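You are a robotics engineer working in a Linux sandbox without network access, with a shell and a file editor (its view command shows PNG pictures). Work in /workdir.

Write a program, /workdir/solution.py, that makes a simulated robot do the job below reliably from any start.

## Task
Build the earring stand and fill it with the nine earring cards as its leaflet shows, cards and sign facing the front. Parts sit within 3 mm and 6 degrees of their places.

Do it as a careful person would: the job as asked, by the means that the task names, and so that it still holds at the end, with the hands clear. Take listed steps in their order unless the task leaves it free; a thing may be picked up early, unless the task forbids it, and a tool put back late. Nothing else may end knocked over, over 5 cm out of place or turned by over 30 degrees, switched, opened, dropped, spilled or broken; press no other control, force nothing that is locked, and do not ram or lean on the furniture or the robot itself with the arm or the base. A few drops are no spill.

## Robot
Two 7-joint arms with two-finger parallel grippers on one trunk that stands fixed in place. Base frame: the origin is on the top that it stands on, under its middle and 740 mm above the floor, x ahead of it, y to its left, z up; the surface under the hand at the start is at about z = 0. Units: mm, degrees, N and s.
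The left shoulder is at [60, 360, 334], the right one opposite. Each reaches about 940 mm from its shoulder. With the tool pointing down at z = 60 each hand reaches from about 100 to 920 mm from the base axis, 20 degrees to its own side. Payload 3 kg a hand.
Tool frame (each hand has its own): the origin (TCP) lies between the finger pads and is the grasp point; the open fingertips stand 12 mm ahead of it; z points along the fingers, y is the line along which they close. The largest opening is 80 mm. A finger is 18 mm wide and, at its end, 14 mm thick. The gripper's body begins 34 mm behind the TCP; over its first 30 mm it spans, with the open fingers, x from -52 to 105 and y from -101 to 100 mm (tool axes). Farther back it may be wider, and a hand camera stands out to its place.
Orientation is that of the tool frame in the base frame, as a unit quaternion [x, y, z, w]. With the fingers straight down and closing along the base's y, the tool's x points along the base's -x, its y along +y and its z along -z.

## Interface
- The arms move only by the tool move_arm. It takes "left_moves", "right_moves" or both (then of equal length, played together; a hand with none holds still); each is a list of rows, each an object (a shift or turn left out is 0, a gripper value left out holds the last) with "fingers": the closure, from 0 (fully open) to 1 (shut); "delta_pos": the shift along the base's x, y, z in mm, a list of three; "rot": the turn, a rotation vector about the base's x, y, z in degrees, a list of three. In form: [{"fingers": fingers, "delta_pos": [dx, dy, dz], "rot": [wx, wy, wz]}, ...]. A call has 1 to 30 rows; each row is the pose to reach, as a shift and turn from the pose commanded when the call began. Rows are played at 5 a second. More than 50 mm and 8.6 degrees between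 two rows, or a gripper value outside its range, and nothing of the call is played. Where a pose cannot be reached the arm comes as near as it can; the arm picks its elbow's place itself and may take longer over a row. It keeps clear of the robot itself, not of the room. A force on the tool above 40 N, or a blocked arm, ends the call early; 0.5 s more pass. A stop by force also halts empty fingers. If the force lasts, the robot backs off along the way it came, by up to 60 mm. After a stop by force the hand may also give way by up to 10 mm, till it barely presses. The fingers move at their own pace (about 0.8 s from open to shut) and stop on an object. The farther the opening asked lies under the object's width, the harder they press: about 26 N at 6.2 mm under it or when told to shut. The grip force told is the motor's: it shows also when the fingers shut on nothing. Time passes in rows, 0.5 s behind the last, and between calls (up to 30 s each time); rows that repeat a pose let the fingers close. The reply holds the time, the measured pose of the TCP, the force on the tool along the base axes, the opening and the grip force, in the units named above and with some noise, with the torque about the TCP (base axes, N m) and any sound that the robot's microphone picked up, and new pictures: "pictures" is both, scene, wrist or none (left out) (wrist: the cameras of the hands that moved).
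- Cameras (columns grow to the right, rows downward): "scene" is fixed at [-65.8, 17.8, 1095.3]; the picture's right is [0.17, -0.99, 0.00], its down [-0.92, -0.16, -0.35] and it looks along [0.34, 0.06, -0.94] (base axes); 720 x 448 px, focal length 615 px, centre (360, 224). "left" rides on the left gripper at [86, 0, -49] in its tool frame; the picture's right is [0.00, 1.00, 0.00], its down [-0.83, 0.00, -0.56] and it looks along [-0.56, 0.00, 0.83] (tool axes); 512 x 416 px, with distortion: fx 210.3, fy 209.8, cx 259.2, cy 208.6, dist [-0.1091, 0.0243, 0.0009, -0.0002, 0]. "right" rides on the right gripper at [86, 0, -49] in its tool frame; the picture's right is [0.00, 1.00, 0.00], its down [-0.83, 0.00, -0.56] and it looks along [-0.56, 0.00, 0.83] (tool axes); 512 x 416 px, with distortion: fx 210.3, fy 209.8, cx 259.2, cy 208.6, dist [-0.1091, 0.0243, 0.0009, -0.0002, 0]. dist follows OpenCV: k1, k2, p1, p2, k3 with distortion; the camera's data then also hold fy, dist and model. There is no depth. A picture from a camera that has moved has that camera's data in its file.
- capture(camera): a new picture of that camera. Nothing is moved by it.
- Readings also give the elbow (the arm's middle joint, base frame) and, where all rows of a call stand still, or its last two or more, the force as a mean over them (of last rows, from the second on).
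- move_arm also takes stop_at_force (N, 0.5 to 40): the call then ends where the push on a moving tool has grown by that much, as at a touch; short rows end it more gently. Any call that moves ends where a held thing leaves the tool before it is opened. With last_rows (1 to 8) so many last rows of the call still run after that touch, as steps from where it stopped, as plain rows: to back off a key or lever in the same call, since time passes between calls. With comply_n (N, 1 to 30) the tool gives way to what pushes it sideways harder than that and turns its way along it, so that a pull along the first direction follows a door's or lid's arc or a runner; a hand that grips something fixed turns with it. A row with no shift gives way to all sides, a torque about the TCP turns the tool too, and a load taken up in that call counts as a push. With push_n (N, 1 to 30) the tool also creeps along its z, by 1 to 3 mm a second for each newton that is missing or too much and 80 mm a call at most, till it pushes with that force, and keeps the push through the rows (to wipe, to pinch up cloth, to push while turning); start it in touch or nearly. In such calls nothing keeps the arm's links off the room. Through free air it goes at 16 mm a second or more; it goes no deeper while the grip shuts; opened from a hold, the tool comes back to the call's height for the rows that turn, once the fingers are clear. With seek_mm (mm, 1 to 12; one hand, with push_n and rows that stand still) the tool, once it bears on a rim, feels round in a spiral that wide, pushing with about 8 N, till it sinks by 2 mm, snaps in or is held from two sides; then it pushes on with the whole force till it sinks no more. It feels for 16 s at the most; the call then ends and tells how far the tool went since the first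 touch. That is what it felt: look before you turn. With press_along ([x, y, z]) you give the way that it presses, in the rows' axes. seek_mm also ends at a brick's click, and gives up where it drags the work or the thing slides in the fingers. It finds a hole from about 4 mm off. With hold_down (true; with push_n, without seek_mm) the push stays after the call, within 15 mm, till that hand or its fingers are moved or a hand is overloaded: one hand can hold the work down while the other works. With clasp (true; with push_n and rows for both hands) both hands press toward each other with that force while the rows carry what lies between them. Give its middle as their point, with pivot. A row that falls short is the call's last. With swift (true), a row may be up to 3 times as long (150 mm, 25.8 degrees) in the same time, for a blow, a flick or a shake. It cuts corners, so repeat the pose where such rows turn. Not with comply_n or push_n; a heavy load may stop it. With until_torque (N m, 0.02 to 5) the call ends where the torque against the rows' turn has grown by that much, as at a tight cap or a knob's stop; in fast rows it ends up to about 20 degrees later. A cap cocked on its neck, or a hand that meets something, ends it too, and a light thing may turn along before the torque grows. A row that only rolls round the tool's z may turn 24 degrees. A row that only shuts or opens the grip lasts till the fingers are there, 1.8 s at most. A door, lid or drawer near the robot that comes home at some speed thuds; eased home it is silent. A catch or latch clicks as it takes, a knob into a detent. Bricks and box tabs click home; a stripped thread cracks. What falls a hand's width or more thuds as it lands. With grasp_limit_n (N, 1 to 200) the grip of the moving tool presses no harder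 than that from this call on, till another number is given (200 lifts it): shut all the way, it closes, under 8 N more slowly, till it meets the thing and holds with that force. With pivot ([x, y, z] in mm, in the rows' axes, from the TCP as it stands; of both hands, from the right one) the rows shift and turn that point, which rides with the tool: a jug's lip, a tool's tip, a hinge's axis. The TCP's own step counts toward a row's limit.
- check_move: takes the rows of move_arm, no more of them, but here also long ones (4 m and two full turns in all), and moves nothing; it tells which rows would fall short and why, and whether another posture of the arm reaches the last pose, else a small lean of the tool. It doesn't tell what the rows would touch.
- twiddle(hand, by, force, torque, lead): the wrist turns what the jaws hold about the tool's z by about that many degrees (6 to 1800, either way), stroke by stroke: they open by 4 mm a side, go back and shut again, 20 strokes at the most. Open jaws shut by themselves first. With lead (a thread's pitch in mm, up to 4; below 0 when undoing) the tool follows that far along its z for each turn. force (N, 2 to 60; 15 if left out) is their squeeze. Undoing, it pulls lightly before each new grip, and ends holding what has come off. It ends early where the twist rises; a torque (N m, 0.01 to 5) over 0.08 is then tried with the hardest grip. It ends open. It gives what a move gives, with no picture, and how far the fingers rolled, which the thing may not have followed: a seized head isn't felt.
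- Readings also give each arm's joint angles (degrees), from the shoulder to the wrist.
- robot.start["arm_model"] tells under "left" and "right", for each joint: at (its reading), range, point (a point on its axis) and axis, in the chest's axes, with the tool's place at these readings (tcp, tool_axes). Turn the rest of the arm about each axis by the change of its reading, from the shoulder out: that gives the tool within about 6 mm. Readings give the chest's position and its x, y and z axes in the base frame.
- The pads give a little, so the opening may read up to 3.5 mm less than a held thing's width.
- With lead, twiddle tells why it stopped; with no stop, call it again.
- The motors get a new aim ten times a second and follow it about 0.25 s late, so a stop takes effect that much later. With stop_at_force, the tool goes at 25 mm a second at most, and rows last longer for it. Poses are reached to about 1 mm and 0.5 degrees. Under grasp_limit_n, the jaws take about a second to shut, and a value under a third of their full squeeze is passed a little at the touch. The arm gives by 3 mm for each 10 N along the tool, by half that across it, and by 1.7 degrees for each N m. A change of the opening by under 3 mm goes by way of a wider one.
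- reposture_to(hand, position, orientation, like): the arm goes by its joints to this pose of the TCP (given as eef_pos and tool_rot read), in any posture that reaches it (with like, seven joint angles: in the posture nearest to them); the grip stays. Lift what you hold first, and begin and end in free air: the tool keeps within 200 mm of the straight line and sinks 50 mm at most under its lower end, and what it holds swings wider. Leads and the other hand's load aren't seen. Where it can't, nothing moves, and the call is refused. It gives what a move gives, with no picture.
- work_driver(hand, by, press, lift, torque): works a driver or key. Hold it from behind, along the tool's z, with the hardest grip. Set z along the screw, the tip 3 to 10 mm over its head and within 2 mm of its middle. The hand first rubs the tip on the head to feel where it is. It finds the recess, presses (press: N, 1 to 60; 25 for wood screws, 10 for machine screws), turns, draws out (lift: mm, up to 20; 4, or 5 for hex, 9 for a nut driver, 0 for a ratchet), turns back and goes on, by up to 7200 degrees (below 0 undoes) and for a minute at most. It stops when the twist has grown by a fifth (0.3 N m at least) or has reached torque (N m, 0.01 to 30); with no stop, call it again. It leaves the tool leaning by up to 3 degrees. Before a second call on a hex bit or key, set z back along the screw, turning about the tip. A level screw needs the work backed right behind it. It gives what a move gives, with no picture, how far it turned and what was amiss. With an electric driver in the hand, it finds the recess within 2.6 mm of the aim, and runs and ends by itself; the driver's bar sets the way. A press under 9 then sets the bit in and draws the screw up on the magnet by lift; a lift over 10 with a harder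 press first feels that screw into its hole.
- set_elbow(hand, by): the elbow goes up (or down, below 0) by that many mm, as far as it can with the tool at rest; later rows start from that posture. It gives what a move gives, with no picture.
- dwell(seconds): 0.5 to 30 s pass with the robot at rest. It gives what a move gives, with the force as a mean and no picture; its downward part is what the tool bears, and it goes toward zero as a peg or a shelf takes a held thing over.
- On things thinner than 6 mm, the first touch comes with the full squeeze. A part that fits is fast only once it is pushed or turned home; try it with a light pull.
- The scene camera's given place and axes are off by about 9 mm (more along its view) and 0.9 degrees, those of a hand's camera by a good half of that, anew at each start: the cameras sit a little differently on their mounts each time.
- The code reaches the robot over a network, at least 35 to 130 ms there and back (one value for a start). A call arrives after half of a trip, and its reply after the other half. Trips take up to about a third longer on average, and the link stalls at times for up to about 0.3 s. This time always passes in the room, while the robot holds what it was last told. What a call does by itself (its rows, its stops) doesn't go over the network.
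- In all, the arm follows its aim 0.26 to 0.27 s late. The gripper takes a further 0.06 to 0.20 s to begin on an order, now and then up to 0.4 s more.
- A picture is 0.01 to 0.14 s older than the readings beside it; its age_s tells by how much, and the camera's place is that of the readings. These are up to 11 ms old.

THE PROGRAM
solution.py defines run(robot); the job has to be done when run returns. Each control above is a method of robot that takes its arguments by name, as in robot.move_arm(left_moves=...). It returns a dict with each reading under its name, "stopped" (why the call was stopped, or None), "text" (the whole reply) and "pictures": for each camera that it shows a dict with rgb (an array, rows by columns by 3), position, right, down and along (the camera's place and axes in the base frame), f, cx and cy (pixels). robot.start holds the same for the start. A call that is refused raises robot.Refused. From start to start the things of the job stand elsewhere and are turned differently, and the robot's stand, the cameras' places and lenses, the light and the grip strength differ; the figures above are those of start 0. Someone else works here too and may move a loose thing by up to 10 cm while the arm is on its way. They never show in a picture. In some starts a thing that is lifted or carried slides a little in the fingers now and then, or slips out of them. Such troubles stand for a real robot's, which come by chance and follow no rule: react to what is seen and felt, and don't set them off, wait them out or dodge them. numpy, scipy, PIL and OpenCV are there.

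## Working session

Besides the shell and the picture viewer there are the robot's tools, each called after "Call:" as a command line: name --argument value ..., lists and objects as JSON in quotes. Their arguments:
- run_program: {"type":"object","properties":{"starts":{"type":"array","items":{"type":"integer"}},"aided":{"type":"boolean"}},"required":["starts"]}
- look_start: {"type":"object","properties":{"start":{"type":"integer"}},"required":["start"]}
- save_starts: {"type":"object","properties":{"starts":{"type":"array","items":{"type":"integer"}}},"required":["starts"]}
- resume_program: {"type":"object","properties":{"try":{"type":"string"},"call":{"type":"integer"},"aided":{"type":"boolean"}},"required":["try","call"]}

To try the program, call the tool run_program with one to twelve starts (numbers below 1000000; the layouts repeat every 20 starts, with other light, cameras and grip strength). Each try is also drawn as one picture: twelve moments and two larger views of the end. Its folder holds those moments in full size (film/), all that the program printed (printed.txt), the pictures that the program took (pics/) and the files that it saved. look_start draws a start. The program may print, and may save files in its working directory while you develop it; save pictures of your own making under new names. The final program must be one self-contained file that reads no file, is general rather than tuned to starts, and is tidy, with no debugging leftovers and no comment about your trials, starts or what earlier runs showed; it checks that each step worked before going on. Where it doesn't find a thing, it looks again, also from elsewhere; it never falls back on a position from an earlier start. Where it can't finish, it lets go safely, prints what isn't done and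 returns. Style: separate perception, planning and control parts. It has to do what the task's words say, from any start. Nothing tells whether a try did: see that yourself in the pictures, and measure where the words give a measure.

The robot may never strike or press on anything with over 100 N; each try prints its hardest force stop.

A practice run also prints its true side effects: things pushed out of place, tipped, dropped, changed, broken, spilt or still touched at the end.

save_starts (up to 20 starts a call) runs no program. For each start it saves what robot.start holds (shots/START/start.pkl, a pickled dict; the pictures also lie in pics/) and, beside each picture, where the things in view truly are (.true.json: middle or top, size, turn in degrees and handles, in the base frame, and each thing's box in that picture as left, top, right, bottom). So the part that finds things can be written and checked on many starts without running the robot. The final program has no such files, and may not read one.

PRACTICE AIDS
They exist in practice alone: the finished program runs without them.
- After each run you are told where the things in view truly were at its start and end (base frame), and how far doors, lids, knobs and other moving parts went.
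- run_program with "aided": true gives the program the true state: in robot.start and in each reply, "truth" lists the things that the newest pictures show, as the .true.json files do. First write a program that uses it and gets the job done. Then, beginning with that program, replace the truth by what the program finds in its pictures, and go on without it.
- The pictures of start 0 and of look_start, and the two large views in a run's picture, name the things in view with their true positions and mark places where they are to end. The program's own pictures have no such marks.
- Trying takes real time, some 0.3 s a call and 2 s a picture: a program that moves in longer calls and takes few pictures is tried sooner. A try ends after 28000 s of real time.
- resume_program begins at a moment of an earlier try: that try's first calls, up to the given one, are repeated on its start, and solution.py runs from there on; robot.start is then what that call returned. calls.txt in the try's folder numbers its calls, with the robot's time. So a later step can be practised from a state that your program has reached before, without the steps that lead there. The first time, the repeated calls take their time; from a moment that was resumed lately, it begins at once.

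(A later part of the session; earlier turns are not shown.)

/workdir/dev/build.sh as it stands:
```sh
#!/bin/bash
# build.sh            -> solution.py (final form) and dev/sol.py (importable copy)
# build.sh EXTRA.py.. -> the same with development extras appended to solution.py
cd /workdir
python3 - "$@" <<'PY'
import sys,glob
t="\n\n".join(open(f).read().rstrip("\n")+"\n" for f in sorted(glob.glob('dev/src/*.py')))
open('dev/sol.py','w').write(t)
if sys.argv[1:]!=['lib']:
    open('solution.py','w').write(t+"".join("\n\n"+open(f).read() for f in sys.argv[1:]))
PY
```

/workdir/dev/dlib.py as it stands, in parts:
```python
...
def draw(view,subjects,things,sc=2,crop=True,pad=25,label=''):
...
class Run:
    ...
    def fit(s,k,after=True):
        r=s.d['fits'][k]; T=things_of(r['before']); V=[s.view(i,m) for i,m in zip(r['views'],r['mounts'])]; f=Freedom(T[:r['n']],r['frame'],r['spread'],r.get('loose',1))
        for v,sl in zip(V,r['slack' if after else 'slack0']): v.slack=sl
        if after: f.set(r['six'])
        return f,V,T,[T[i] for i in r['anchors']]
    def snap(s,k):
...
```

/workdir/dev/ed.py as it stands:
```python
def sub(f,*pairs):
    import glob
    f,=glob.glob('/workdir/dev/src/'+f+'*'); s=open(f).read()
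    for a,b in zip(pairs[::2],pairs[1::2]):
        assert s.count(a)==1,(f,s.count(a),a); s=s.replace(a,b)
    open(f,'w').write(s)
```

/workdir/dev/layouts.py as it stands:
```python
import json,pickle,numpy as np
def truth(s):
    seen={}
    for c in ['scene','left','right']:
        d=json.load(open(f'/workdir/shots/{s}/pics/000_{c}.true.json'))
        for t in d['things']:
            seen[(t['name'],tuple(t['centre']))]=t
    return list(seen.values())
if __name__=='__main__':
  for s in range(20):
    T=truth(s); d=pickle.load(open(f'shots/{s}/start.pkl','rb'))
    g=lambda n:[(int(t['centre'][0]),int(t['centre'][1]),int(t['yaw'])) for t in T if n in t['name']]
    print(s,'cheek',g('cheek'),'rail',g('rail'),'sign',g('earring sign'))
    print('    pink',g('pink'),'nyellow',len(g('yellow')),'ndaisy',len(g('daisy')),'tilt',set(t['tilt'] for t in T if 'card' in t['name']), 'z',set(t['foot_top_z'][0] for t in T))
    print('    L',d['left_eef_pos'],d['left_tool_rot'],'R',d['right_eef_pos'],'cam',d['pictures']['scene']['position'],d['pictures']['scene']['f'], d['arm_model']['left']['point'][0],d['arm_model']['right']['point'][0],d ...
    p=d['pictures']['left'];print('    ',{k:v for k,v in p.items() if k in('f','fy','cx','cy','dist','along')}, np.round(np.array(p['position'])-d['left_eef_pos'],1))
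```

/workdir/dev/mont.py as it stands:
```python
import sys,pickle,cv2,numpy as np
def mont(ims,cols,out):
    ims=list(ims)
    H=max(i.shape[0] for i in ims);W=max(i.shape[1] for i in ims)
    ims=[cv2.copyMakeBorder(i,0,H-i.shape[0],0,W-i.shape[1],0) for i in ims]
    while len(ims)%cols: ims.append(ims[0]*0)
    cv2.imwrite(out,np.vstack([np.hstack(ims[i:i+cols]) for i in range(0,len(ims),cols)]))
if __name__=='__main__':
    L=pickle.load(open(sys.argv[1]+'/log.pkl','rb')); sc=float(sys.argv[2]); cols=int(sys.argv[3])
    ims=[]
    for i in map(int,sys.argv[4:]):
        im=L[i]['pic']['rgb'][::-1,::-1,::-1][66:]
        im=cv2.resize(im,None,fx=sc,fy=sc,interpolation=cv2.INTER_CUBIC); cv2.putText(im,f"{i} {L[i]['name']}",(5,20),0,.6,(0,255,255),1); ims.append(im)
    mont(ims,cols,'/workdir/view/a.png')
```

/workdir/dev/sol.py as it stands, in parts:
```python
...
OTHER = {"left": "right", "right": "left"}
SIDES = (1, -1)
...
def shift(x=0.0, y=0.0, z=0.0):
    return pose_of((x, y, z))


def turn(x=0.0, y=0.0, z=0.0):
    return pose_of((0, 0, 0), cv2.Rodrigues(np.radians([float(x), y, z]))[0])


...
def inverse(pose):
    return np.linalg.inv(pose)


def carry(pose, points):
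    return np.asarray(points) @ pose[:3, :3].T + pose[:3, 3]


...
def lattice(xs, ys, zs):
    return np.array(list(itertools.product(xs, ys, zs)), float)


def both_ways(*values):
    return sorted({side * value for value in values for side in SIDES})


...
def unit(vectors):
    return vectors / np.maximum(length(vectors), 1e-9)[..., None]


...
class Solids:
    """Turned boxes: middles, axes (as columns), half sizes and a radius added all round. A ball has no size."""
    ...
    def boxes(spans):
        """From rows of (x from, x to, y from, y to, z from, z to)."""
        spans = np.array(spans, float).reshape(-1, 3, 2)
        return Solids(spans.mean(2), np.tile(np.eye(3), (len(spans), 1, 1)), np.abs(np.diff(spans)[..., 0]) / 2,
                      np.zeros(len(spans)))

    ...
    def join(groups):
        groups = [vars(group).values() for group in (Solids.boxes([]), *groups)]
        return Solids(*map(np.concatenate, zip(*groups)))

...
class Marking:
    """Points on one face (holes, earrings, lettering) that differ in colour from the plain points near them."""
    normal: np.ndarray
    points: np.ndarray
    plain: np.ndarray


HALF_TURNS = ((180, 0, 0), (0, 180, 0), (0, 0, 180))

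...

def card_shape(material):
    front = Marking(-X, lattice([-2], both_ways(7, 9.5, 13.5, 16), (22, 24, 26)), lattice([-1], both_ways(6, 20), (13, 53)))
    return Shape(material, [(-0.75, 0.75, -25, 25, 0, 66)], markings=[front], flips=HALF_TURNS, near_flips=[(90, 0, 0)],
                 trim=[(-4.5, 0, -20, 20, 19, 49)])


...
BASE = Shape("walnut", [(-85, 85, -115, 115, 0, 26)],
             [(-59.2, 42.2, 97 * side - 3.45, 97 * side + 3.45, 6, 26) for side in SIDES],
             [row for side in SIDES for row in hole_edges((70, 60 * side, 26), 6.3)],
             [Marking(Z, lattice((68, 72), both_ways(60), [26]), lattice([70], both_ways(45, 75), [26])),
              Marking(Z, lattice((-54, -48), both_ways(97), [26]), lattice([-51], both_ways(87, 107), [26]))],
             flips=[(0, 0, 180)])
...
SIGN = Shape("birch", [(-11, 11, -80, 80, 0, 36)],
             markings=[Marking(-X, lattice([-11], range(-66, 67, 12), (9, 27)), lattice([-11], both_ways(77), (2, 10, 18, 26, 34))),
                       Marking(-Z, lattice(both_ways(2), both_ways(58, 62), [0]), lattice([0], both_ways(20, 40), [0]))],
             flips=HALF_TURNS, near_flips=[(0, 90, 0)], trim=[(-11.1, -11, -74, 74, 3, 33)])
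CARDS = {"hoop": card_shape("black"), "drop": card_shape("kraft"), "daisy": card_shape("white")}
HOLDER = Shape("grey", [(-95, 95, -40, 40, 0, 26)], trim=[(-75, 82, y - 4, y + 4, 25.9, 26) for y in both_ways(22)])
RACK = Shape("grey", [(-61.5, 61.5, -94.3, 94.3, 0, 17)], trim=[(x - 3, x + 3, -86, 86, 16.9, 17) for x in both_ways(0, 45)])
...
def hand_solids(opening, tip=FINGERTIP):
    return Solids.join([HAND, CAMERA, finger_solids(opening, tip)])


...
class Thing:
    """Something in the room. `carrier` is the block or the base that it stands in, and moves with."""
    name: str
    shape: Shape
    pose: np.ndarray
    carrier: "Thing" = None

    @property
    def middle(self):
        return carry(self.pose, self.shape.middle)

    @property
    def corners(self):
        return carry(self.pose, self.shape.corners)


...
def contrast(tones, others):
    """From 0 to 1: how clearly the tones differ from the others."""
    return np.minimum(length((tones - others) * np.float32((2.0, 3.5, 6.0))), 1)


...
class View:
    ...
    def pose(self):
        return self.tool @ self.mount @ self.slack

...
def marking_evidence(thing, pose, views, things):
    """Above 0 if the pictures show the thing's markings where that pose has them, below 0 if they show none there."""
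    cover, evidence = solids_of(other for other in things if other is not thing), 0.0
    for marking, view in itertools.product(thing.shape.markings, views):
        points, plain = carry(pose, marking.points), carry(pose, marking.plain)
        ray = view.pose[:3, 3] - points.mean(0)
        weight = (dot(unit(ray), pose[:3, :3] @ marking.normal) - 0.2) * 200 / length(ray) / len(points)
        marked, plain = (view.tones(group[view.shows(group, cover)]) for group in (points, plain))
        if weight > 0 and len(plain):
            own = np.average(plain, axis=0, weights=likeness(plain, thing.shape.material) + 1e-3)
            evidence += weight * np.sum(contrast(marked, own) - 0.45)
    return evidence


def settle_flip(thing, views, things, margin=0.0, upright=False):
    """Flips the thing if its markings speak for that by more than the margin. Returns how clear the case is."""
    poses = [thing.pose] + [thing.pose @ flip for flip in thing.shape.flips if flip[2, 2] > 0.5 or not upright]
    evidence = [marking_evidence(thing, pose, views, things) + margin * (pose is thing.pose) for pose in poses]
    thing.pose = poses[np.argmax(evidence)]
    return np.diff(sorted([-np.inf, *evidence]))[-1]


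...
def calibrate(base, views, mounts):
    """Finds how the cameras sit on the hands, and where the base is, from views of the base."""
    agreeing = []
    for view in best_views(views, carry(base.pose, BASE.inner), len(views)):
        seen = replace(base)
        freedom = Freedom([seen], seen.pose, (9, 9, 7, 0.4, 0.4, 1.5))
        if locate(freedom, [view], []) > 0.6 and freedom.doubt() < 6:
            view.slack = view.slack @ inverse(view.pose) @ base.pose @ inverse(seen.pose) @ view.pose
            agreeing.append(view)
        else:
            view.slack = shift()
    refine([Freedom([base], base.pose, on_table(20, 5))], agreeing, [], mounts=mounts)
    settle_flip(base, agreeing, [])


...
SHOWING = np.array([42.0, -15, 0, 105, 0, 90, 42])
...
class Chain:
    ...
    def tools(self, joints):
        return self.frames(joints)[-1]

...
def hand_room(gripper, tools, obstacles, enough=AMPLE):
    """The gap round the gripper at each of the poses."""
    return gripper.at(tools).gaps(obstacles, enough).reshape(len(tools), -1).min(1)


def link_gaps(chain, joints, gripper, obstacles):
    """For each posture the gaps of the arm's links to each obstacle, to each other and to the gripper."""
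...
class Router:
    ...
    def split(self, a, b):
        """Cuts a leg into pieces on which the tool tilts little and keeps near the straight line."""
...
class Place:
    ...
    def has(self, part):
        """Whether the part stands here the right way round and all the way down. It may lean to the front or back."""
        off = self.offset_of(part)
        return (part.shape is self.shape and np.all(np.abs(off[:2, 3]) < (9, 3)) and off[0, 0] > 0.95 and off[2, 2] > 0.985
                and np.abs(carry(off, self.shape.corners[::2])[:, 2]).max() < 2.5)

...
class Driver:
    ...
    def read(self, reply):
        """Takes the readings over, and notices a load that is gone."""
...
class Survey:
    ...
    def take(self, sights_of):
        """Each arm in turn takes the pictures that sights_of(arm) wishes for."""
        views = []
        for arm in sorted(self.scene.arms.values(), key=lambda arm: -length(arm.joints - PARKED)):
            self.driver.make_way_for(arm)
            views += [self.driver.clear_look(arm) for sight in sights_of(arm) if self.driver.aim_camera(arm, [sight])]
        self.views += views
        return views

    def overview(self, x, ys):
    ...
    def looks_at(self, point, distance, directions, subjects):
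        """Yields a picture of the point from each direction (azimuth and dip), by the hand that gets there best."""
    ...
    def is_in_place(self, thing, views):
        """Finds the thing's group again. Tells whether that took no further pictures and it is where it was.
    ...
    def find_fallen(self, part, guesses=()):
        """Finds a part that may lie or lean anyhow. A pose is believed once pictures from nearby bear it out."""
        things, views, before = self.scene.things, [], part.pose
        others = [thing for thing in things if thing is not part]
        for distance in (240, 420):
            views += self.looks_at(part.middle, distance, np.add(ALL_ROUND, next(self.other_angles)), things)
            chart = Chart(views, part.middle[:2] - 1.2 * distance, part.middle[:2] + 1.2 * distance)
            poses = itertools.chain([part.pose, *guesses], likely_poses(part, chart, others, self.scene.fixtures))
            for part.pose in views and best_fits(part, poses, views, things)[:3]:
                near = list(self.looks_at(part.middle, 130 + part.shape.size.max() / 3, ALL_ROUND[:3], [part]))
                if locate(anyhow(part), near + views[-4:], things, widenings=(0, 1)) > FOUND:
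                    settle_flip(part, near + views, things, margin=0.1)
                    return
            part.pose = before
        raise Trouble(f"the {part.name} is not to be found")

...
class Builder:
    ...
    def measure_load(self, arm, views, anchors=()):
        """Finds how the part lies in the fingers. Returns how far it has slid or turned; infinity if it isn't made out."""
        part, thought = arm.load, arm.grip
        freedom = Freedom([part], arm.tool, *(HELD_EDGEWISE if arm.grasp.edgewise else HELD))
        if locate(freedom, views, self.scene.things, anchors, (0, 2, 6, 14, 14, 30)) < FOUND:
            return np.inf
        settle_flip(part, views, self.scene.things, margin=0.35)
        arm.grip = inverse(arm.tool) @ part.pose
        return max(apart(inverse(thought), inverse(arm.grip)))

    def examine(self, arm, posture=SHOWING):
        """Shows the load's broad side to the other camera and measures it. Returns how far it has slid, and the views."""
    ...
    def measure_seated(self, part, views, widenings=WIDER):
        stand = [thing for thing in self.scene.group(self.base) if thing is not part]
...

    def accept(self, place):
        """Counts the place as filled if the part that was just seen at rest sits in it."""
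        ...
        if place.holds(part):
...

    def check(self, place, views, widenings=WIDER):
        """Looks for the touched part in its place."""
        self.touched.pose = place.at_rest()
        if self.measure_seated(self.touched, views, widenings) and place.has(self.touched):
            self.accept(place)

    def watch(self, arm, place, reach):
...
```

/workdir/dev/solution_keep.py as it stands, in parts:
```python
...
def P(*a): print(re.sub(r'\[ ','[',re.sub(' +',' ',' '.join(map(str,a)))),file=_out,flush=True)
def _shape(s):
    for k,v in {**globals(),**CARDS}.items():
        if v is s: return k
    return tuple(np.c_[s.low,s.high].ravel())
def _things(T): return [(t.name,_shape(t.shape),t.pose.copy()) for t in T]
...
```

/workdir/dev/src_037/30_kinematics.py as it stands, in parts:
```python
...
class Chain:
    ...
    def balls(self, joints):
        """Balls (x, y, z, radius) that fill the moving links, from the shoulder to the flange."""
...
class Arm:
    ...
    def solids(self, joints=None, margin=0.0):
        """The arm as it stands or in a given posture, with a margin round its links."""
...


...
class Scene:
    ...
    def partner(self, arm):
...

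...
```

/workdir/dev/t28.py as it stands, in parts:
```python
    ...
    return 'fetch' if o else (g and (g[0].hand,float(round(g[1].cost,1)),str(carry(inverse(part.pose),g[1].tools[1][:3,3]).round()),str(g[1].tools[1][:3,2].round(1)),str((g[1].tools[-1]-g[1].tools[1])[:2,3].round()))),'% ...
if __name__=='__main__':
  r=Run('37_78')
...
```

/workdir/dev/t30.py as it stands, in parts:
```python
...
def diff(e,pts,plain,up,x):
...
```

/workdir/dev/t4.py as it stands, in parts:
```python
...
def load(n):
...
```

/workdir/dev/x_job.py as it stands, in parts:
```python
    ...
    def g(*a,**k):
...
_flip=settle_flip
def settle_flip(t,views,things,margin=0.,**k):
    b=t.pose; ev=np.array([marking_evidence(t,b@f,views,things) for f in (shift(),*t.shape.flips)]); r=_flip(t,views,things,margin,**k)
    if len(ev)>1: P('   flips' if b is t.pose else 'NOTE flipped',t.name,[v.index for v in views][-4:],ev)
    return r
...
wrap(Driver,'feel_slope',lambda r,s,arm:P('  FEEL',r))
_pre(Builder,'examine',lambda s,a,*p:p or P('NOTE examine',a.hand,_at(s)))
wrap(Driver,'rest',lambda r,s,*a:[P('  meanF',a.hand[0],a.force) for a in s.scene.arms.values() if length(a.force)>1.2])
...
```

```bash
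cd /workdir; grep -h "NOTE flipped" runs/03[27]_*/dbg.txt | awk '{print $3,$4}' | sed 's/\[.*//' | sort | uniq -c; grep -h "flip.* base" runs/037_*/dbg.txt | sed 's/.*\] \[//' | tr '\n' ' ' | cut -c1-400; echo; dev/py - <<'E'
from ed import sub
sub('21','''def settle_flip(thing, views, things, margin=0.0, upright=False):
    """Flips the thing if its markings speak for that by more than the margin. Returns how clear the case is."""
    poses = [thing.pose] + [thing.pose @ flip for flip in thing.shape.flips if flip[2, 2] > 0.5 or not upright]
    evidence = [marking_evidence(thing, pose, views, things) + margin * (pose is thing.pose) for pose in poses]
    thing.pose = poses[np.argmax(evidence)]
    return np.diff(sorted([-np.inf, *evidence]))[-1]
''','''def settle_flip(thing, views, things):
    """Turns the thing the way round that its markings speak for, and notes which flips they leave open.
    A flip that was ruled out takes strong evidence."""
    flips = [shift(), *thing.shape.flips]
    credit = [0.35] + [0.32 * any(np.allclose(flip, other) for other in thing.open_flips) for flip in flips[1:]]
    evidence = np.add(credit, [marking_evidence(thing, thing.pose @ flip, views, things) for flip in flips])
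    best, *others = np.argsort(-evidence)
    thing.pose = thing.pose @ flips[best]
    thing.open_flips = [inverse(flips[best]) @ flips[k] for k in others if evidence[k] > evidence[best] - 0.2]
''','np.sum(contrast(marked, own) - 0.45)','np.sum(contrast(marked / marking.boldness, own / marking.boldness) - 0.45)')
sub('22','''    settle_flip(base, agreeing, [])
''','''    base.open_flips = BASE.flips
    settle_flip(base, agreeing, [])
''')
sub('50','''                    settle_flip(part, near + views, things, margin=0.1)
''','''                    part.open_flips = part.shape.flips
                    settle_flip(part, near + views, things)
''','''        views = []
        for view in self.looks_at(carry(sign.pose, SIGN.inner[:12]), 190, directions, [sign]):
            if self.is_in_place(sign, [view]):
                views.append(view)
            if settle_flip(sign, views, self.scene.things, margin=0.02, upright=True) > 0.2:
                return
''','''        views, sign.open_flips = [], [turn(z=180)]
        for view in self.looks_at(carry(sign.pose, SIGN.inner[:12]), 190, directions, [sign]):
            if self.is_in_place(sign, [view]):
                views.append(view)
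                settle_flip(sign, views, self.scene.things)
            if not sign.open_flips:
                return
''')
sub('51','settle_flip(part, views, self.scene.things, margin=0.35)','settle_flip(part, views, self.scene.things)',
'''        if self.measure_seated(self.touched, views, widenings) and place.has(self.touched):
            self.accept(place)
''','''        if self.measure_seated(self.touched, views, widenings):
            settle_flip(self.touched, views, self.scene.things)
            if place.has(self.touched):
                self.accept(place)
''')
sub('10','''that differ in colour from the plain points near them."""
    normal: np.ndarray
    points: np.ndarray
    plain: np.ndarray
''','''that differ in colour from the plain points near them.
    The bolder the marking, the greater a difference is asked of it."""
    normal: np.ndarray
    points: np.ndarray
    plain: np.ndarray
    boldness: float = 1.0
''','''def card_shape(material):
    front = Marking(-X, lattice([-2], both_ways(7, 9.5, 13.5, 16), (22, 24, 26)), lattice([-1], both_ways(6, 20), (13, 53)))
''','''def card_shape(material, earrings, boldness):
    front = Marking(-X, earrings, lattice([-1], both_ways(6, 20), (13, 53)), boldness)
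''','''CARDS = {"hoop": card_shape("black"), "drop": card_shape("kraft"), "daisy": card_shape("white")}
''','''PENDANTS, STUDS = lattice([-2], both_ways(6, 7, 16, 17), (23, 25)), lattice([-3], both_ways(11, 12), range(44, 48))
CARDS = {"hoop": card_shape("black", PENDANTS, 5.5), "drop": card_shape("kraft", PENDANTS, 2.0),
         "daisy": card_shape("white", np.r_[PENDANTS + Z, STUDS], 1.0)}
''','''and moves with."""
    name: str
    shape: Shape
    pose: np.ndarray
    carrier: "Thing" = None
''','''and moves with.
    `open_flips` are those of its shape's flips that no picture has ruled out yet."""
    name: str
    shape: Shape
    pose: np.ndarray
    carrier: "Thing" = None
    open_flips: list = ()
''')
E
python3 - <<'E'
f='/workdir/dev/x_job.py'; s=open(f).read()
s=s.replace("def settle_flip(t,views,things,margin=0.,**k):","def settle_flip(t,views,things):").replace("r=_flip(t,views,things,margin,**k)","r=_flip(t,views,things)").replace("[-4:],ev)","[-4:],ev,'open'*len(t.open_flips))")
open(f,'w').write(s)
E
dev/build.sh lib; cat > dev/t31.py <<'E'
# evidence of the true way round against each flip, over recorded fits
from dlib import *
import collections
R=collections.defaultdict(list); rng=np.random.default_rng(0)
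for d in sys.argv[1:]:
    r=Run(d); K=[k for k,f in enumerate(r.d['fits']) if f['n']==1 and f['before'][0][1] in (*CARDS,'RAIL','SIGN') and f['agreed']>.6 and len(f['views'])<4 and f['spread'][2]>0.1]
    for k in K:
        if r.d['fits'][k]['before'][0][1] in CARDS and rng.random()<.5: continue
        f,V,T,A=r.fit(k); t=f.things[0]; e=np.array([marking_evidence(t,t.pose@fl,V,T) for fl in (shift(),*t.shape.flips)]); R[t.name].append(e[0]-e[1:])
        if (e[0]-e[1:]).min()<-.05: print(d,k,t.name,e)
for k,v in R.items(): print(k,len(v),'min',np.min(v,0),'med',np.median(v,0),'max',np.max(v,0))
E
dev/py dev/t31.py 37_70 37_71 37_73 37_74 37_77 32_66 32_69 | tail -25;  dev/py dev/t31.py 38_78 | head -12
```

```text
      1 daisy card
      1 drop card
      4 sign 
3.17 -1.4 ] 3.17 -1.4 ] 7.15 -2.91] 3.41 -1.37] 3.41 -1.37] 7.63 -2.74] 3.29 -1.19] 3.29 -1.19] 6.85 -2.6 ] 3.42 -1.71] 3.42 -1.71] 7.52 -3.19] 3.22 -1.06] 3.22 -1.06] 6.96 -1.71] 3.27 -1.21] 3.27 -1.21] 6.84 -2.1 ] 3.55 -1.31] 3.55 -1.31] 7.42 -2.57] 3.55 -1.39] 3.55 -1.39] 7.43 -2.96] 3.55 -1.65] 3.55 -1.65] 7.54 -3.12] 3.02 -1.45] 3.02 -1.45] 7.12 -2.96] 

37_71 176 sign [0.09 0.15 0.06 0.  ]
37_71 177 sign [0.38 0.52 0.14 0.  ]
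37_71 181 sign [0.09 0.16 0.06 0.  ]
37_71 182 sign [0.12 0.33 0.21 0.  ]
37_73 161 sign [0.04 0.11 0.07 0.  ]
37_73 162 sign [0.05 0.26 0.21 0.  ]
37_74 172 sign [0.   0.12 0.12 0.  ]
37_74 173 sign [0.  0.3 0.3 0. ]
32_66 166 sign [0.11 0.27 0.16 0.  ]
32_66 167 sign [0.14 0.23 0.1  0.  ]
32_69 177 sign [0.03 0.29 0.26 0.  ]
32_69 178 sign [0.06 0.38 0.33 0.  ]
rail 114 min [-0.01  0.02  0.01] med [0.36 0.45 0.38] max [0.84 1.04 0.84]
drop card 67 min [-0.  0.  0.] med [0.09 0.08 0.08] max [0.69 0.48 0.48]
hoop card 74 min [0. 0. 0.] med [0.19 0.16 0.16] max [0.94 0.9  0.82]
daisy card 72 min [0. 0. 0.] med [0.09 0.06 0.06] max [0.48 0.43 0.43]
sign 23 min [-0.33 -0.3   0.  ] med [-0.06  0.1   0.12] max [0.08 0.54 0.48]
38_78 4 daisy card [ 0.06  0.16 -0.23 -0.16]
38_78 43 sign [0.09 0.25 0.16 0.  ]
38_78 47 sign [0.09 0.25 0.16 0.  ]
daisy card 9 min [-0.1   0.01  0.01] med [0.15 0.1  0.1 ] max [0.16 0.28 0.21]
rail 1 min [-0.02  0.11  0.02] med [-0.02  0.11  0.02] max [-0.02  0.11  0.02]
hoop card 7 min [0.18 0.16 0.16] med [0.26 0.21 0.21] max [0.29 0.22 0.22]
drop card 4 min [0.08 0.04 0.04] med [0.24 0.14 0.14] max [0.43 0.26 0.26]
sign 4 min [-0.16 -0.07  0.09] med [-0.09  0.03  0.11] max [-0.   0.4  0.4]
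```

```bash
cd /workdir; dev/py - <<'E'
from dlib import *
r=Run('38_78')
for k in (2,4,5,6,9,10):
    f,V,T,A=r.fit(k); t=f.things[0]; print(k,np.array([marking_evidence(t,t.pose@fl,V,T) for fl in (shift(),*t.shape.flips)]))
ims=[]
for d,ks in (('37_74',[173]),('32_69',[178]),('37_71',[177])):
  r=Run(d)
  for k in ks:
    f,V,T,A=r.fit(k)
    for v in V:
        im=draw(v,f.things,T,sc=2,pad=10); c=min(400/im.shape[1],300/im.shape[0]); ims.append(cv2.resize(im,None,fx=c,fy=c,interpolation=cv2.INTER_AREA))
r=Run('30_50'); K=[k for k,f in enumerate(r.d['fits']) if f['before'][0][1]=='SIGN' and f['agreed']>.7]
for k in K:
    f,V,T,A=r.fit(k); t=f.things[0]
    for v in V:
        c=-unit(carry(inverse(t.pose),v.pose[:3,3]))[2]
        if c>.3 and len(ims)<12:
            print(k,v.index,round(c,2)); im=draw(v,f.things,T,sc=2,pad=10); c=min(400/im.shape[1],300/im.shape[0]); ims.append(cv2.resize(im,None,fx=c,fy=c,interpolation=cv2.INTER_AREA))
mont(ims,4,'/workdir/view/a.png')
E
```

```text
2 [ 0.    0.   -2.02 -2.  ]
4 [ 0.06  0.16 -0.23 -0.16]
5 [ 0.06  0.16 -0.24 -0.17]
6 [0.05 0.37 0.   0.  ]
9 [0.03 0.07 0.   0.  ]
10 [0.01 0.05 0.   0.  ]
198 136 0.57
199 136 0.57
```

View /workdir/view/a.png

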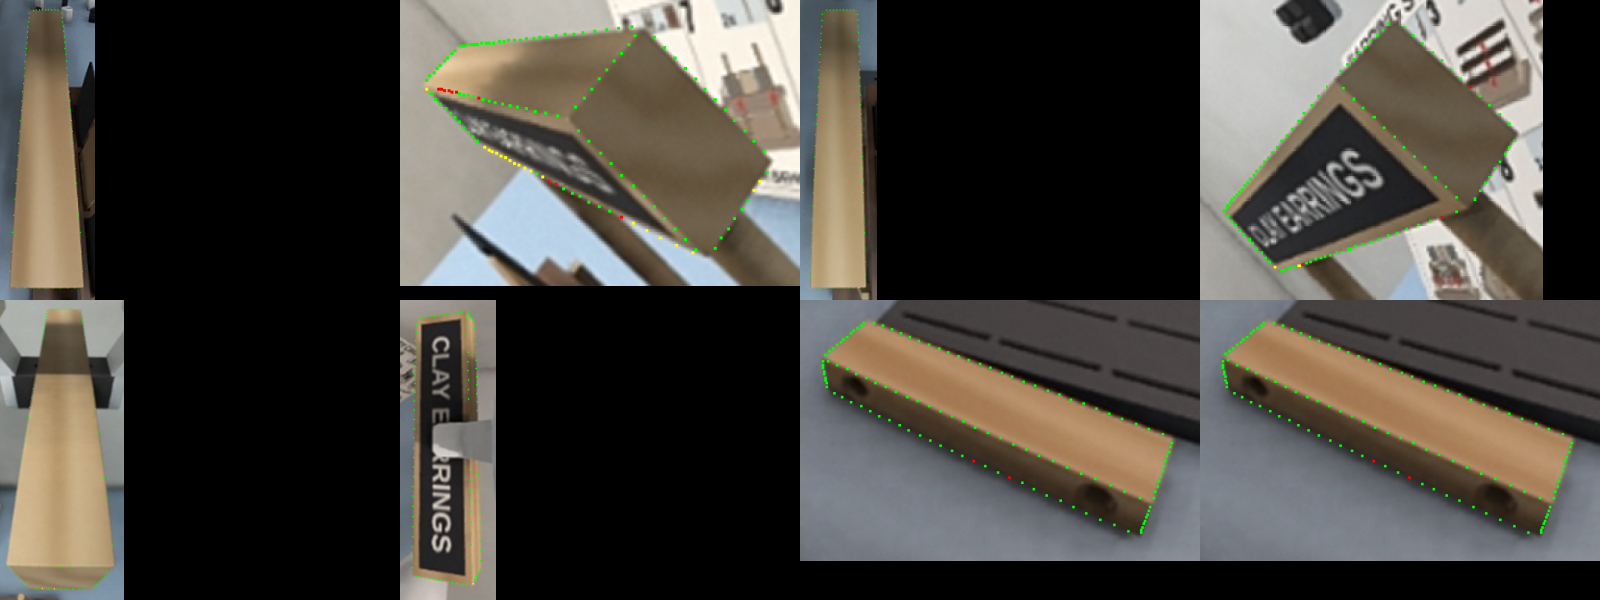

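```bash
cd /workdir; dev/py - <<'E'
from ed import sub
sub('10','''                       Marking(-Z, lattice(both_ways(2), both_ways(58, 62), [0]), lattice([0], both_ways(20, 40), [0]))],
''','''                       *(Marking(-Z, *(lattice(both_ways(2), both_ways(y), [0]) + 60 * side * Y for y in (2, 10)))
                         for side in SIDES)],
''')
sub('31','''def face_sights(part):
''','''def showing(arm):
    """The posture in which the arm shows its load to the other: the front, if it is open which way round it is."""
    turned_away = (arm.chain.tools(SHOWING)[0] @ arm.grip)[1, 0] * arm.side < 0
    return np.r_[SHOWING[:6], SHOWING[6] - 180] if turned_away and arm.load.open_flips else SHOWING


def face_sights(part):
''')
sub('51','def examine(self, arm, posture=SHOWING):','def examine(self, arm, posture):','''self.examined != self.hold:
                self.examine(arm)
                return''','''self.examined != self.hold:
                self.examine(arm, showing(arm))
                return''','''                self.examine(arm)
''','''                self.examine(arm, showing(arm))
''')
E
sed -i "s/lambda s,a,\*p:p or P('NOTE examine'/lambda s,a,p:np.any(p[:6]!=SHOWING[:6]) or P('NOTE examine'/" dev/x_job.py
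dev/build.sh lib; dev/py - <<'E'
from dlib import *
for d in ('30_50','37_74','32_69','37_71','32_66'):
  r=Run(d); K=[k for k,f in enumerate(r.d['fits']) if f['before'][0][1]=='SIGN' and f['agreed']>.7]
  print(d,end=' ')
  for k in K:
    f,V,T,A=r.fit(k); t=f.things[0]; print(k,np.array([marking_evidence(t,t.pose@fl,V,T) for fl in (shift(),*t.shape.flips)]).round(1).tolist(),end=' ')
  print()
print(r.snap(3)[0].arms['left'].chain.low,r.snap(3)[0].arms['right'].chain.high)
E
```

```text
30_50 29 [0.0, -0.6, -0.7, 0.0] 46 [0.3, -0.0, -0.3, 0.0] 174 [0.0, -0.4, -0.4, 0.0] 175 [0.0, -0.5, -0.5, 0.0] 198 [0.3, -0.2, -0.5, -0.1] 199 [0.3, -0.2, -1.0, -0.5] 
37_74 27 [0.0, -0.6, -0.6, 0.0] 43 [0.3, -0.0, -0.3, 0.0] 168 [0.0, -0.8, -0.8, 0.0] 172 [0.0, -1.2, -1.2, 0.0] 173 [0.0, -0.9, -0.9, 0.0] 184 [0.4, 0.4, 0.0, 0.0] 
32_69 33 [-0.0, -0.6, -0.6, 0.0] 50 [-0.0, -0.4, -0.3, 0.0] 51 [0.2, -0.2, -0.4, 0.0] 173 [0.0, -0.7, -0.7, 0.0] 177 [0.0, -1.1, -1.1, 0.0] 178 [0.1, -0.8, -0.8, 0.0] 189 [0.5, 0.3, -0.2, 0.0] 
37_71 29 [0.0, -0.7, -0.7, 0.0] 45 [0.3, 0.0, -0.3, 0.0] 172 [0.0, -0.6, -0.6, 0.0] 176 [0.1, -0.7, -0.8, 0.0] 177 [0.4, -0.4, -0.7, 0.0] 181 [0.1, -0.7, -0.8, 0.0] 182 [0.1, -0.5, -0.7, 0.0] 193 [0.3, 0.2, -0.1, 0.0] 
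32_66 29 [0.1, -0.7, -0.7, 0.0] 46 [0.2, -0.1, -0.3, 0.0] 162 [0.1, -0.5, -0.6, 0.0] 166 [0.1, -1.4, -1.5, 0.0] 167 [0.1, -0.8, -1.0, 0.0] 178 [0.4, 0.4, -0.1, 0.0] 
[-115.  -60. -130.    6. -125.  -22. -209.] [115.  99. 130. 174. 125. 179. 119.]
```

```bash
cd /workdir; grep -n "REFUSED" runs/037_start71/dbg.txt | cut -c1-330 | awk 'NR<=6 || NR%12==0'; grep -c REFUSED runs/037_*/dbg.txt | tr '\n' ' '; grep "REFUSED" runs/037_start71/dbg.txt | awk '{print $2}' | tr '\n' ' '
```

```text
206:REFUSED 402 reposture_to it found no way there; nothing moved left [96.9, -26.8, 22.2, 121.5, 25.6, 142.7, -7.9] [100.1, -31.6, 16.2, 114.2, 33.6, 139.1, -4.0]
207:REFUSED 403 reposture_to it found no way there; nothing moved left [96.9, -26.8, 22.2, 121.5, 25.6, 142.7, -7.9] [98.5, -29.2, 19.2, 117.9, 29.6, 140.9, -5.9]
208:REFUSED 405 reposture_to it found no way there; nothing moved left [96.4, -28.0, 21.9, 119.4, 27.3, 142.0, -7.6] [98.5, -29.2, 19.2, 117.9, 29.6, 140.9, -5.9]
209:REFUSED 406 reposture_to it found no way there; nothing moved left [96.4, -28.0, 21.9, 119.4, 27.3, 142.0, -7.6] [97.4, -28.6, 20.6, 118.6, 28.5, 141.5, -6.8]
329:REFUSED 697 reposture_to it found no way there; nothing moved left [-64.7, 40.5, -45.8, 143.0, 1.4, 101.8, -119.0] [-87.0, 69.0, -60.8, 158.9, 1.4, 99.2, -148.9]
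330:REFUSED 698 reposture_to it found no way there; nothing moved left [-64.7, 40.5, -45.8, 143.0, 1.4, 101.8, -119.0] [-75.8, 54.7, -53.3, 151.0, 1.4, 100.5, -133.9]
336:REFUSED 705 reposture_to it found no way there; nothing moved left [-61.7, 42.0, -50.6, 146.0, 3.7, 99.4, -116.5] [-61.0, 42.1, -52.5, 147.5, 4.4, 98.3, -114.5]
348:REFUSED 729 reposture_to it found no way there; nothing moved left [-78.3, 64.5, -59.4, 163.2, 1.4, 83.0, -125.6] [-78.6, 69.1, -58.3, 163.5, 7.9, 82.9, -132.0]
360:REFUSED 748 reposture_to it found no way there; nothing moved left [-92.4, 78.0, -63.6, 171.0, 29.5, 78.4, -159.2] [-93.7, 80.2, -60.1, 170.4, 34.5, 78.7, -161.1]
396:REFUSED 814 reposture_to it found no way there; nothing moved left [53.4, -35.3, 49.0, 81.7, -52.4, 157.9, -1.0] [45.6, -41.1, 49.5, 84.9, -49.8, 152.7, -6.3]
runs/037_start70/dbg.txt:0 runs/037_start71/dbg.txt:50 runs/037_start72/dbg.txt:0 runs/037_start73/dbg.txt:0 runs/037_start74/dbg.txt:1 runs/037_start75/dbg.txt:2 runs/037_start76/dbg.txt:0 runs/037_start77/dbg.txt:0 runs/037_start78/dbg.txt:0 runs/037_start79/dbg.txt:0 402 403 405 406 697 698 699 700 701 702 704 705 708 709 711 712 717 719 720 721 724 726 727 729 732 733 735 737 738 739 740 742 744 746 747 748 749 751 753 754 755 756 757 758 810 811 812 814 816 819 
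```

```bash
cd /workdir; sed -n '196,215p;322,400p' runs/037_start71/dbg.txt | grep -v "^ fit\|glide\|meanF\|flips" | sed 's/reposture_to it found no way there; nothing moved//' | awk '!/REFUSED/ || ++n%6==1' | cut -c1-200; cat dev/t21.py; sed -n '/^class Chain/,/^@dataclass/p' dev/src/30_kinematics.py | sed -n '/def foot/,$p'
```

```text
 LOWER True h 0.6
 holds [0.78 0.4 0.46 -0.18 -6.42 0.07]
== inspect call 392 t 694 snap 29
REFUSED 402  left [96.9, -26.8, 22.2, 121.5, 25.6, 142.7, -7.9] [100.1, -31.6, 16.2, 114.2, 33.6, 139.1, -4.0]
 holds [0.48 0.25 -0.14 -0.16 -5.73 -0.16]
 holds [0.6 -0.41 -1.03 0.28 -6.82 -0.04]
 FETCH drop card [295.04 357.91 5. ] right grasp [0. 0. 62.] [0. 0. -1.] w1.5 r0 cost 1.1 [43. 69. 47. 67. -49. 64. 17.] call 677 t 1135 snap 48
 grip 1.2 F [0.3, 0.2, 0.4] [0.01, 0.0, 0.0]
 DELIVER right 3 cost 3.4 [5. 35. 70. 130. -56. 50. 23.] call 687 t 1166 snap 49
REFUSED 699  left [-64.7, 40.5, -45.8, 143.0, 1.4, 101.8, -119.0] [-70.3, 47.6, -49.6, 147.0, 1.4, 101.1, -126.5]
REFUSED 708  left [-81.7, 13.7, -54.2, 149.9, -9.3, 77.4, -83.7] [-69.0, 73.7, -70.2, 160.8, 32.4, 93.1, -136.5]
REFUSED 720  left [-72.8, 54.2, -54.3, 163.0, -27.9, 90.0, -125.1] [-75.8, 59.5, -54.1, 163.5, -15.9, 86.6, -130.7]
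REFUSED 732  left [-76.2, 80.2, -73.3, 170.7, 12.9, 84.1, -157.0] [-97.4, 86.8, -49.6, 168.5, 49.5, 79.7, -167.0]
REFUSED 740  left [-85.9, 77.8, -66.4, 170.4, 22.7, 80.3, -156.5] [-88.8, 80.1, -62.2, 169.9, 29.4, 80.1, -159.1]
 NOVIEW left snap 50
 NOROUTE [-92. 78. -64. 171. 30. 78. -159.] [95.0, 21.0, 45.0, 160.0, -52.0, 94.0, -35.0] snap 51
REFUSED 749  left [-92.4, 78.0, -63.6, 171.0, 29.5, 78.4, -159.2] [-85.0, 62.9, -69.6, 161.7, 6.6, 92.0, -151.4]
REFUSED 757  left [-85.8, 68.4, -67.7, 164.0, 13.7, 89.1, -154.9] [-82.3, 66.1, -69.5, 164.1, 14.4, 87.0, -157.0]
 LOWER True h 0.0
 holds [0.32 0.03 0.15 -0.11 -6.32 0.64]
== middle card on the bottom rail call 783 t 1260 snap 52
 FETCH daisy card [353.36 402.76 5. ] right grasp [0. 0. 67.] [0. 0.28 -0.96] w1.5 r0 cost 0.7 [61. 63. 12. 64. -13. 38. -1.] call 783 t 1260 snap 53
 grip 1.3 F [0.1, 0.0, -0.5] [-0.01, -0.04, 0.01]
 DELIVER right 3 cost 4.5 [-18. 29. 79. 148. -74. 26. 33.] call 798 t 1286 snap 54
NOTE unlike 813 [46. -41. 48. 83. -50. 153. -7.] [53. -35. 49. 82. -52. 158. -1.]
REFUSED 816  left [60.4, -36.2, 49.9, 94.5, -66.3, 158.3, 3.5] [59.6, -43.1, 51.3, 108.3, -77.0, 152.4, 3.8]
NOTE unlike 821 [63. -47. 52. 122. -89. 150. 6.] [74. -38. 49. 122. -98. 160. 5.]
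# gaps of hand to things along executed calls: t21.py run first last [snap]
from dlib import *
r=Run(sys.argv[1]); a,b=map(int,sys.argv[2:4])
for c in r.d['calls'][a-1:b]:
    if 'after' not in c: continue
    sc,places,pl=r.snap(int(sys.argv[4]) if len(sys.argv)>4 else c['snap'])
    for h in HANDS:
        j0,j1=np.array(c['before'][h]),np.array(c['after'][h])
        if np.abs(j1-j0).max()<.3: continue
        arm=sc.arms[h]; J=np.linspace(j0,j1,40); T=arm.chain.tools(J); out=[]
        for t in sc.things:
            if t is arm.load: continue
            G=arm.gripper(); g=G.at(T).gaps(t.shape.solids.at(t.pose),30).min(1).reshape(40,-1)
            l=link_gaps(arm.chain,J,G,t.shape.solids.at(t.pose))[:,:-2].min()
            if g.min()<12 or l<8: out.append('%s%s %.1f (box %d at %.2f; link %.0f)'%(t.name[:7],t.middle.round(),g.min(),g.min(0).argmin(),g.min(1).argmin()/39,l))
        print(c['n'],c['k'][:4],h,T[0,:3,3].round(),T[-1,:3,3].round(),'; '.join(out))
    def foot(self):
        """Balls that fill the column under the shoulder, with the room that the robot keeps round it."""
        return np.array([(*self.shoulder[:2], z, radius) for z, radius in ((15, 105), (75, 96), (115, 92), (220, 58), (270, 66))])

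    def postures(self, tool):
        """All the postures that reach the pose, for a fine row of angles of the last joint."""
        q7 = np.arange(self.low[6], self.high[6], 2.0) * self.signs[6]
        last = tool[:3, :3] @ spin(2, -q7)
        reach = tool[:3, 3] - last @ (-WRIST_OFFSET, 0, TOOL_LENGTH) - self.shoulder
        a, b = np.linalg.norm(UPPER_ARM), np.linalg.norm(FOREARM)
        with np.errstate(invalid="ignore"):
            q4 = np.degrees(np.arccos((dot(reach, reach) - a * a - b * b) / (2 * a * b))
                            + np.arcsin(UPPER_ARM[0] / a) - np.arcsin(FOREARM[0] / b))
            in_fore = spin(1, -q4) @ UPPER_ARM + FOREARM
            in_last = np.einsum("nij,ni->nj", last, reach)
            swing = np.degrees(np.arccos(in_fore[:, 2] / np.hypot(in_last[:, 0], in_last[:, 2])))
        found = []
        for side in (1, -1):
            q6 = side * swing - np.degrees(np.arctan2(in_last[:, 0], in_last[:, 2]))
            rolled = np.einsum("nij,nj->ni", spin(1, q6), in_last) * np.sign(in_fore[:, :1])
            q5 = -np.degrees(np.arctan2(rolled[:, 1], rolled[:, 0]))
            upper = last @ spin(1, -q6) @ spin(2, -q5) @ spin(1, -q4)
            for lean in (1, -1):
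                q1 = np.degrees(np.arctan2(lean * upper[:, 1, 2], lean * upper[:, 0, 2]))
                q2 = lean * np.degrees(np.arccos(np.clip(upper[:, 2, 2], -1, 1)))
                q3 = np.degrees(np.arctan2(lean * upper[:, 2, 1], -lean * upper[:, 2, 0]))
                found.append(np.stack([q1, q2, q3, q4, q5, q6, q7], 1) * self.signs)
        found = np.concatenate(found)
        return found[np.all((found > self.low + 1) & (found < self.high - 1), axis=1)]

    def strain(self, joints):
        """How awkward postures are: near the joints' ends, stretched out, or with the elbow far back or aside."""
        room = np.minimum(joints - self.low, self.high - joints)
        room[:, 3] = np.minimum(room[:, 3], (joints[:, 3] - 35) / 4)
        return (4 * np.sum(np.maximum(1 - room / (20, 20, 20, 10, 20, 12, 20), 0) ** 2, axis=1)
                + (joints[:, 2] / 80) ** 2 + (joints[:, 4] / 90) ** 2 + ((joints[:, 6] + 45) / 300) ** 2)


@dataclass(eq=False)
```

```bash
cd /workdir; cat > dev/t32.py <<'E'
# refused short repostures: which gap is smallest at the goal?
from dlib import *
def gaps(sc,h,J,other):
    arm=sc.arms[h]; ch=arm.chain; G=hand_solids(80); balls=ch.balls(J); T=ch.tools(J); P=sc.partner(arm).solids(np.array(other)); M=Solids.boxes([(-80,55,-55,55,0,1200)])
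    lg=link_gaps(ch,J,G,P); lm=link_gaps(ch,J,G,M)
    return dict(fold=lg[:,-2].min(),own=lg[:,-1].min() if 0 else lg[:,len(P.radius)+1:].min(),fold2=lg[:,len(P.radius)].min(),lp=lg[:,:len(P.radius)].min(),hp=hand_room(G,T,P,99).min(),lm=lm[:,0].min(),hm=hand_room(G,T,M,99).min())
if __name__=='__main__':
  for d in sorted(glob.glob('/workdir/runs/0%s_*'%sys.argv[1])):
    n=d.split('/')[-1].replace('_start','_'); r=Run(n); sc=r.snap(len(r.d['snaps'])-1)[0]; last=None
    for c in r.d['calls']:
        if c['k']=='reposture_to' and 'after' not in c:
            h=c['kw']['hand']; a,b=np.array(c['before'][h]),np.array(c['kw']['like'])
            if np.abs(a-b).max()>9 or last is not None and np.abs(a-last).max()<6: continue
            last=a; g=gaps(sc,h,np.array([b]),c['before'][OTHER[h]]); g.pop('fold')
            print(n,c['n'],h[0],b.round().astype(int).tolist(),sc.arms[h].chain.tools(b)[0,:3,3].round(),' '.join('%s %.0f'%x for x in g.items() if x[1]<70))
E
dev/py dev/t32.py '3[27]'; sed -n '/def balls/,/def foot/p' dev/src/30_kinematics.py; grep -n "LINK\|BALLS" dev/src/30_kinematics.py | head
```

```text
037_71 402 l [100, -32, 16, 114, 34, 139, -4] [-159.  235.  575.] lm 16 hm 36
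037_71 699 l [-70, 48, -50, 147, 1, 101, -126] [-80. 413. 154.] own 24
037_71 712 l [-77, 36, -60, 154, 6, 83, -103] [-100.  387.  120.] own 35
037_71 721 l [-74, 57, -54, 163, -22, 88, -128] [-113.  262.  234.] own 36 fold2 29
037_71 729 l [-79, 69, -58, 163, 8, 83, -132] [-54. 231. 186.] own 24 fold2 58
037_71 737 l [-87, 84, -61, 170, 31, 82, -162] [ 17. 187. 182.] own 36 fold2 58 hp 65 hm 42
037_71 748 l [-94, 80, -60, 170, 35, 79, -161] [ 38. 186. 162.] own 28 fold2 56 hp 44 hm 33
037_71 753 l [-85, 63, -70, 162, 7, 92, -151] [-43. 249. 205.] own 25
037_71 811 l [45, -41, 52, 88, -50, 153, -5] [-37. 214. 757.] lm 34 hm 45
037_71 814 l [46, -41, 49, 85, -50, 153, -6] [-33. 225. 771.] lm 45 hm 53
    def balls(self, joints):
        """Balls (x, y, z, radius) that fill the moving links, from the shoulder to the flange."""
        first, upper, fore, last, elbow, wrist, _ = self.frames(joints)
        aside = self.signs[0] * Y
        balls = [(self.shoulder + y * first @ aside + z * upper @ Z, 58) for y, z in
                 ((-76, 0), (-25, 0), (25, 0), (76, 0), (30, 65), (0, 125), (0, 180), (0, 240))]
        balls += [(elbow + upper @ ((-40, 0, -40) + 35 * aside), 55), (elbow + fore @ ((-40, 0, 40) - 35 * aside), 55)]
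        balls += [(elbow + y * upper @ aside, 55) for y in (-58, 0, 58)]
        balls += [(wrist - last @ (12 * aside), 52), (wrist - last @ ((44, 0, 8) + 4 * aside), 55)]
        balls += [(wrist + y * last @ aside - z * fore @ Z, r) for y, z, r in
                  ((0, 305, 58), (0, 230, 58), (45, 180, 42), (78, 130, 32), (90, 75, 34), (82, 0, 52), (15, 0, 54))]
        balls += [(wrist + last @ (-WRIST_OFFSET, 0, z), r) for z, r in ((-35, 49), (15, 49), (70, 52))]
        return np.stack([np.c_[middle, np.full(len(middle), radius)] for middle, radius in balls], 1)

    def are_alike(self, joints, others):
        return length(np.diff(self.balls([joints, others]), axis=0)).max() < 40

    def foot(self):
```

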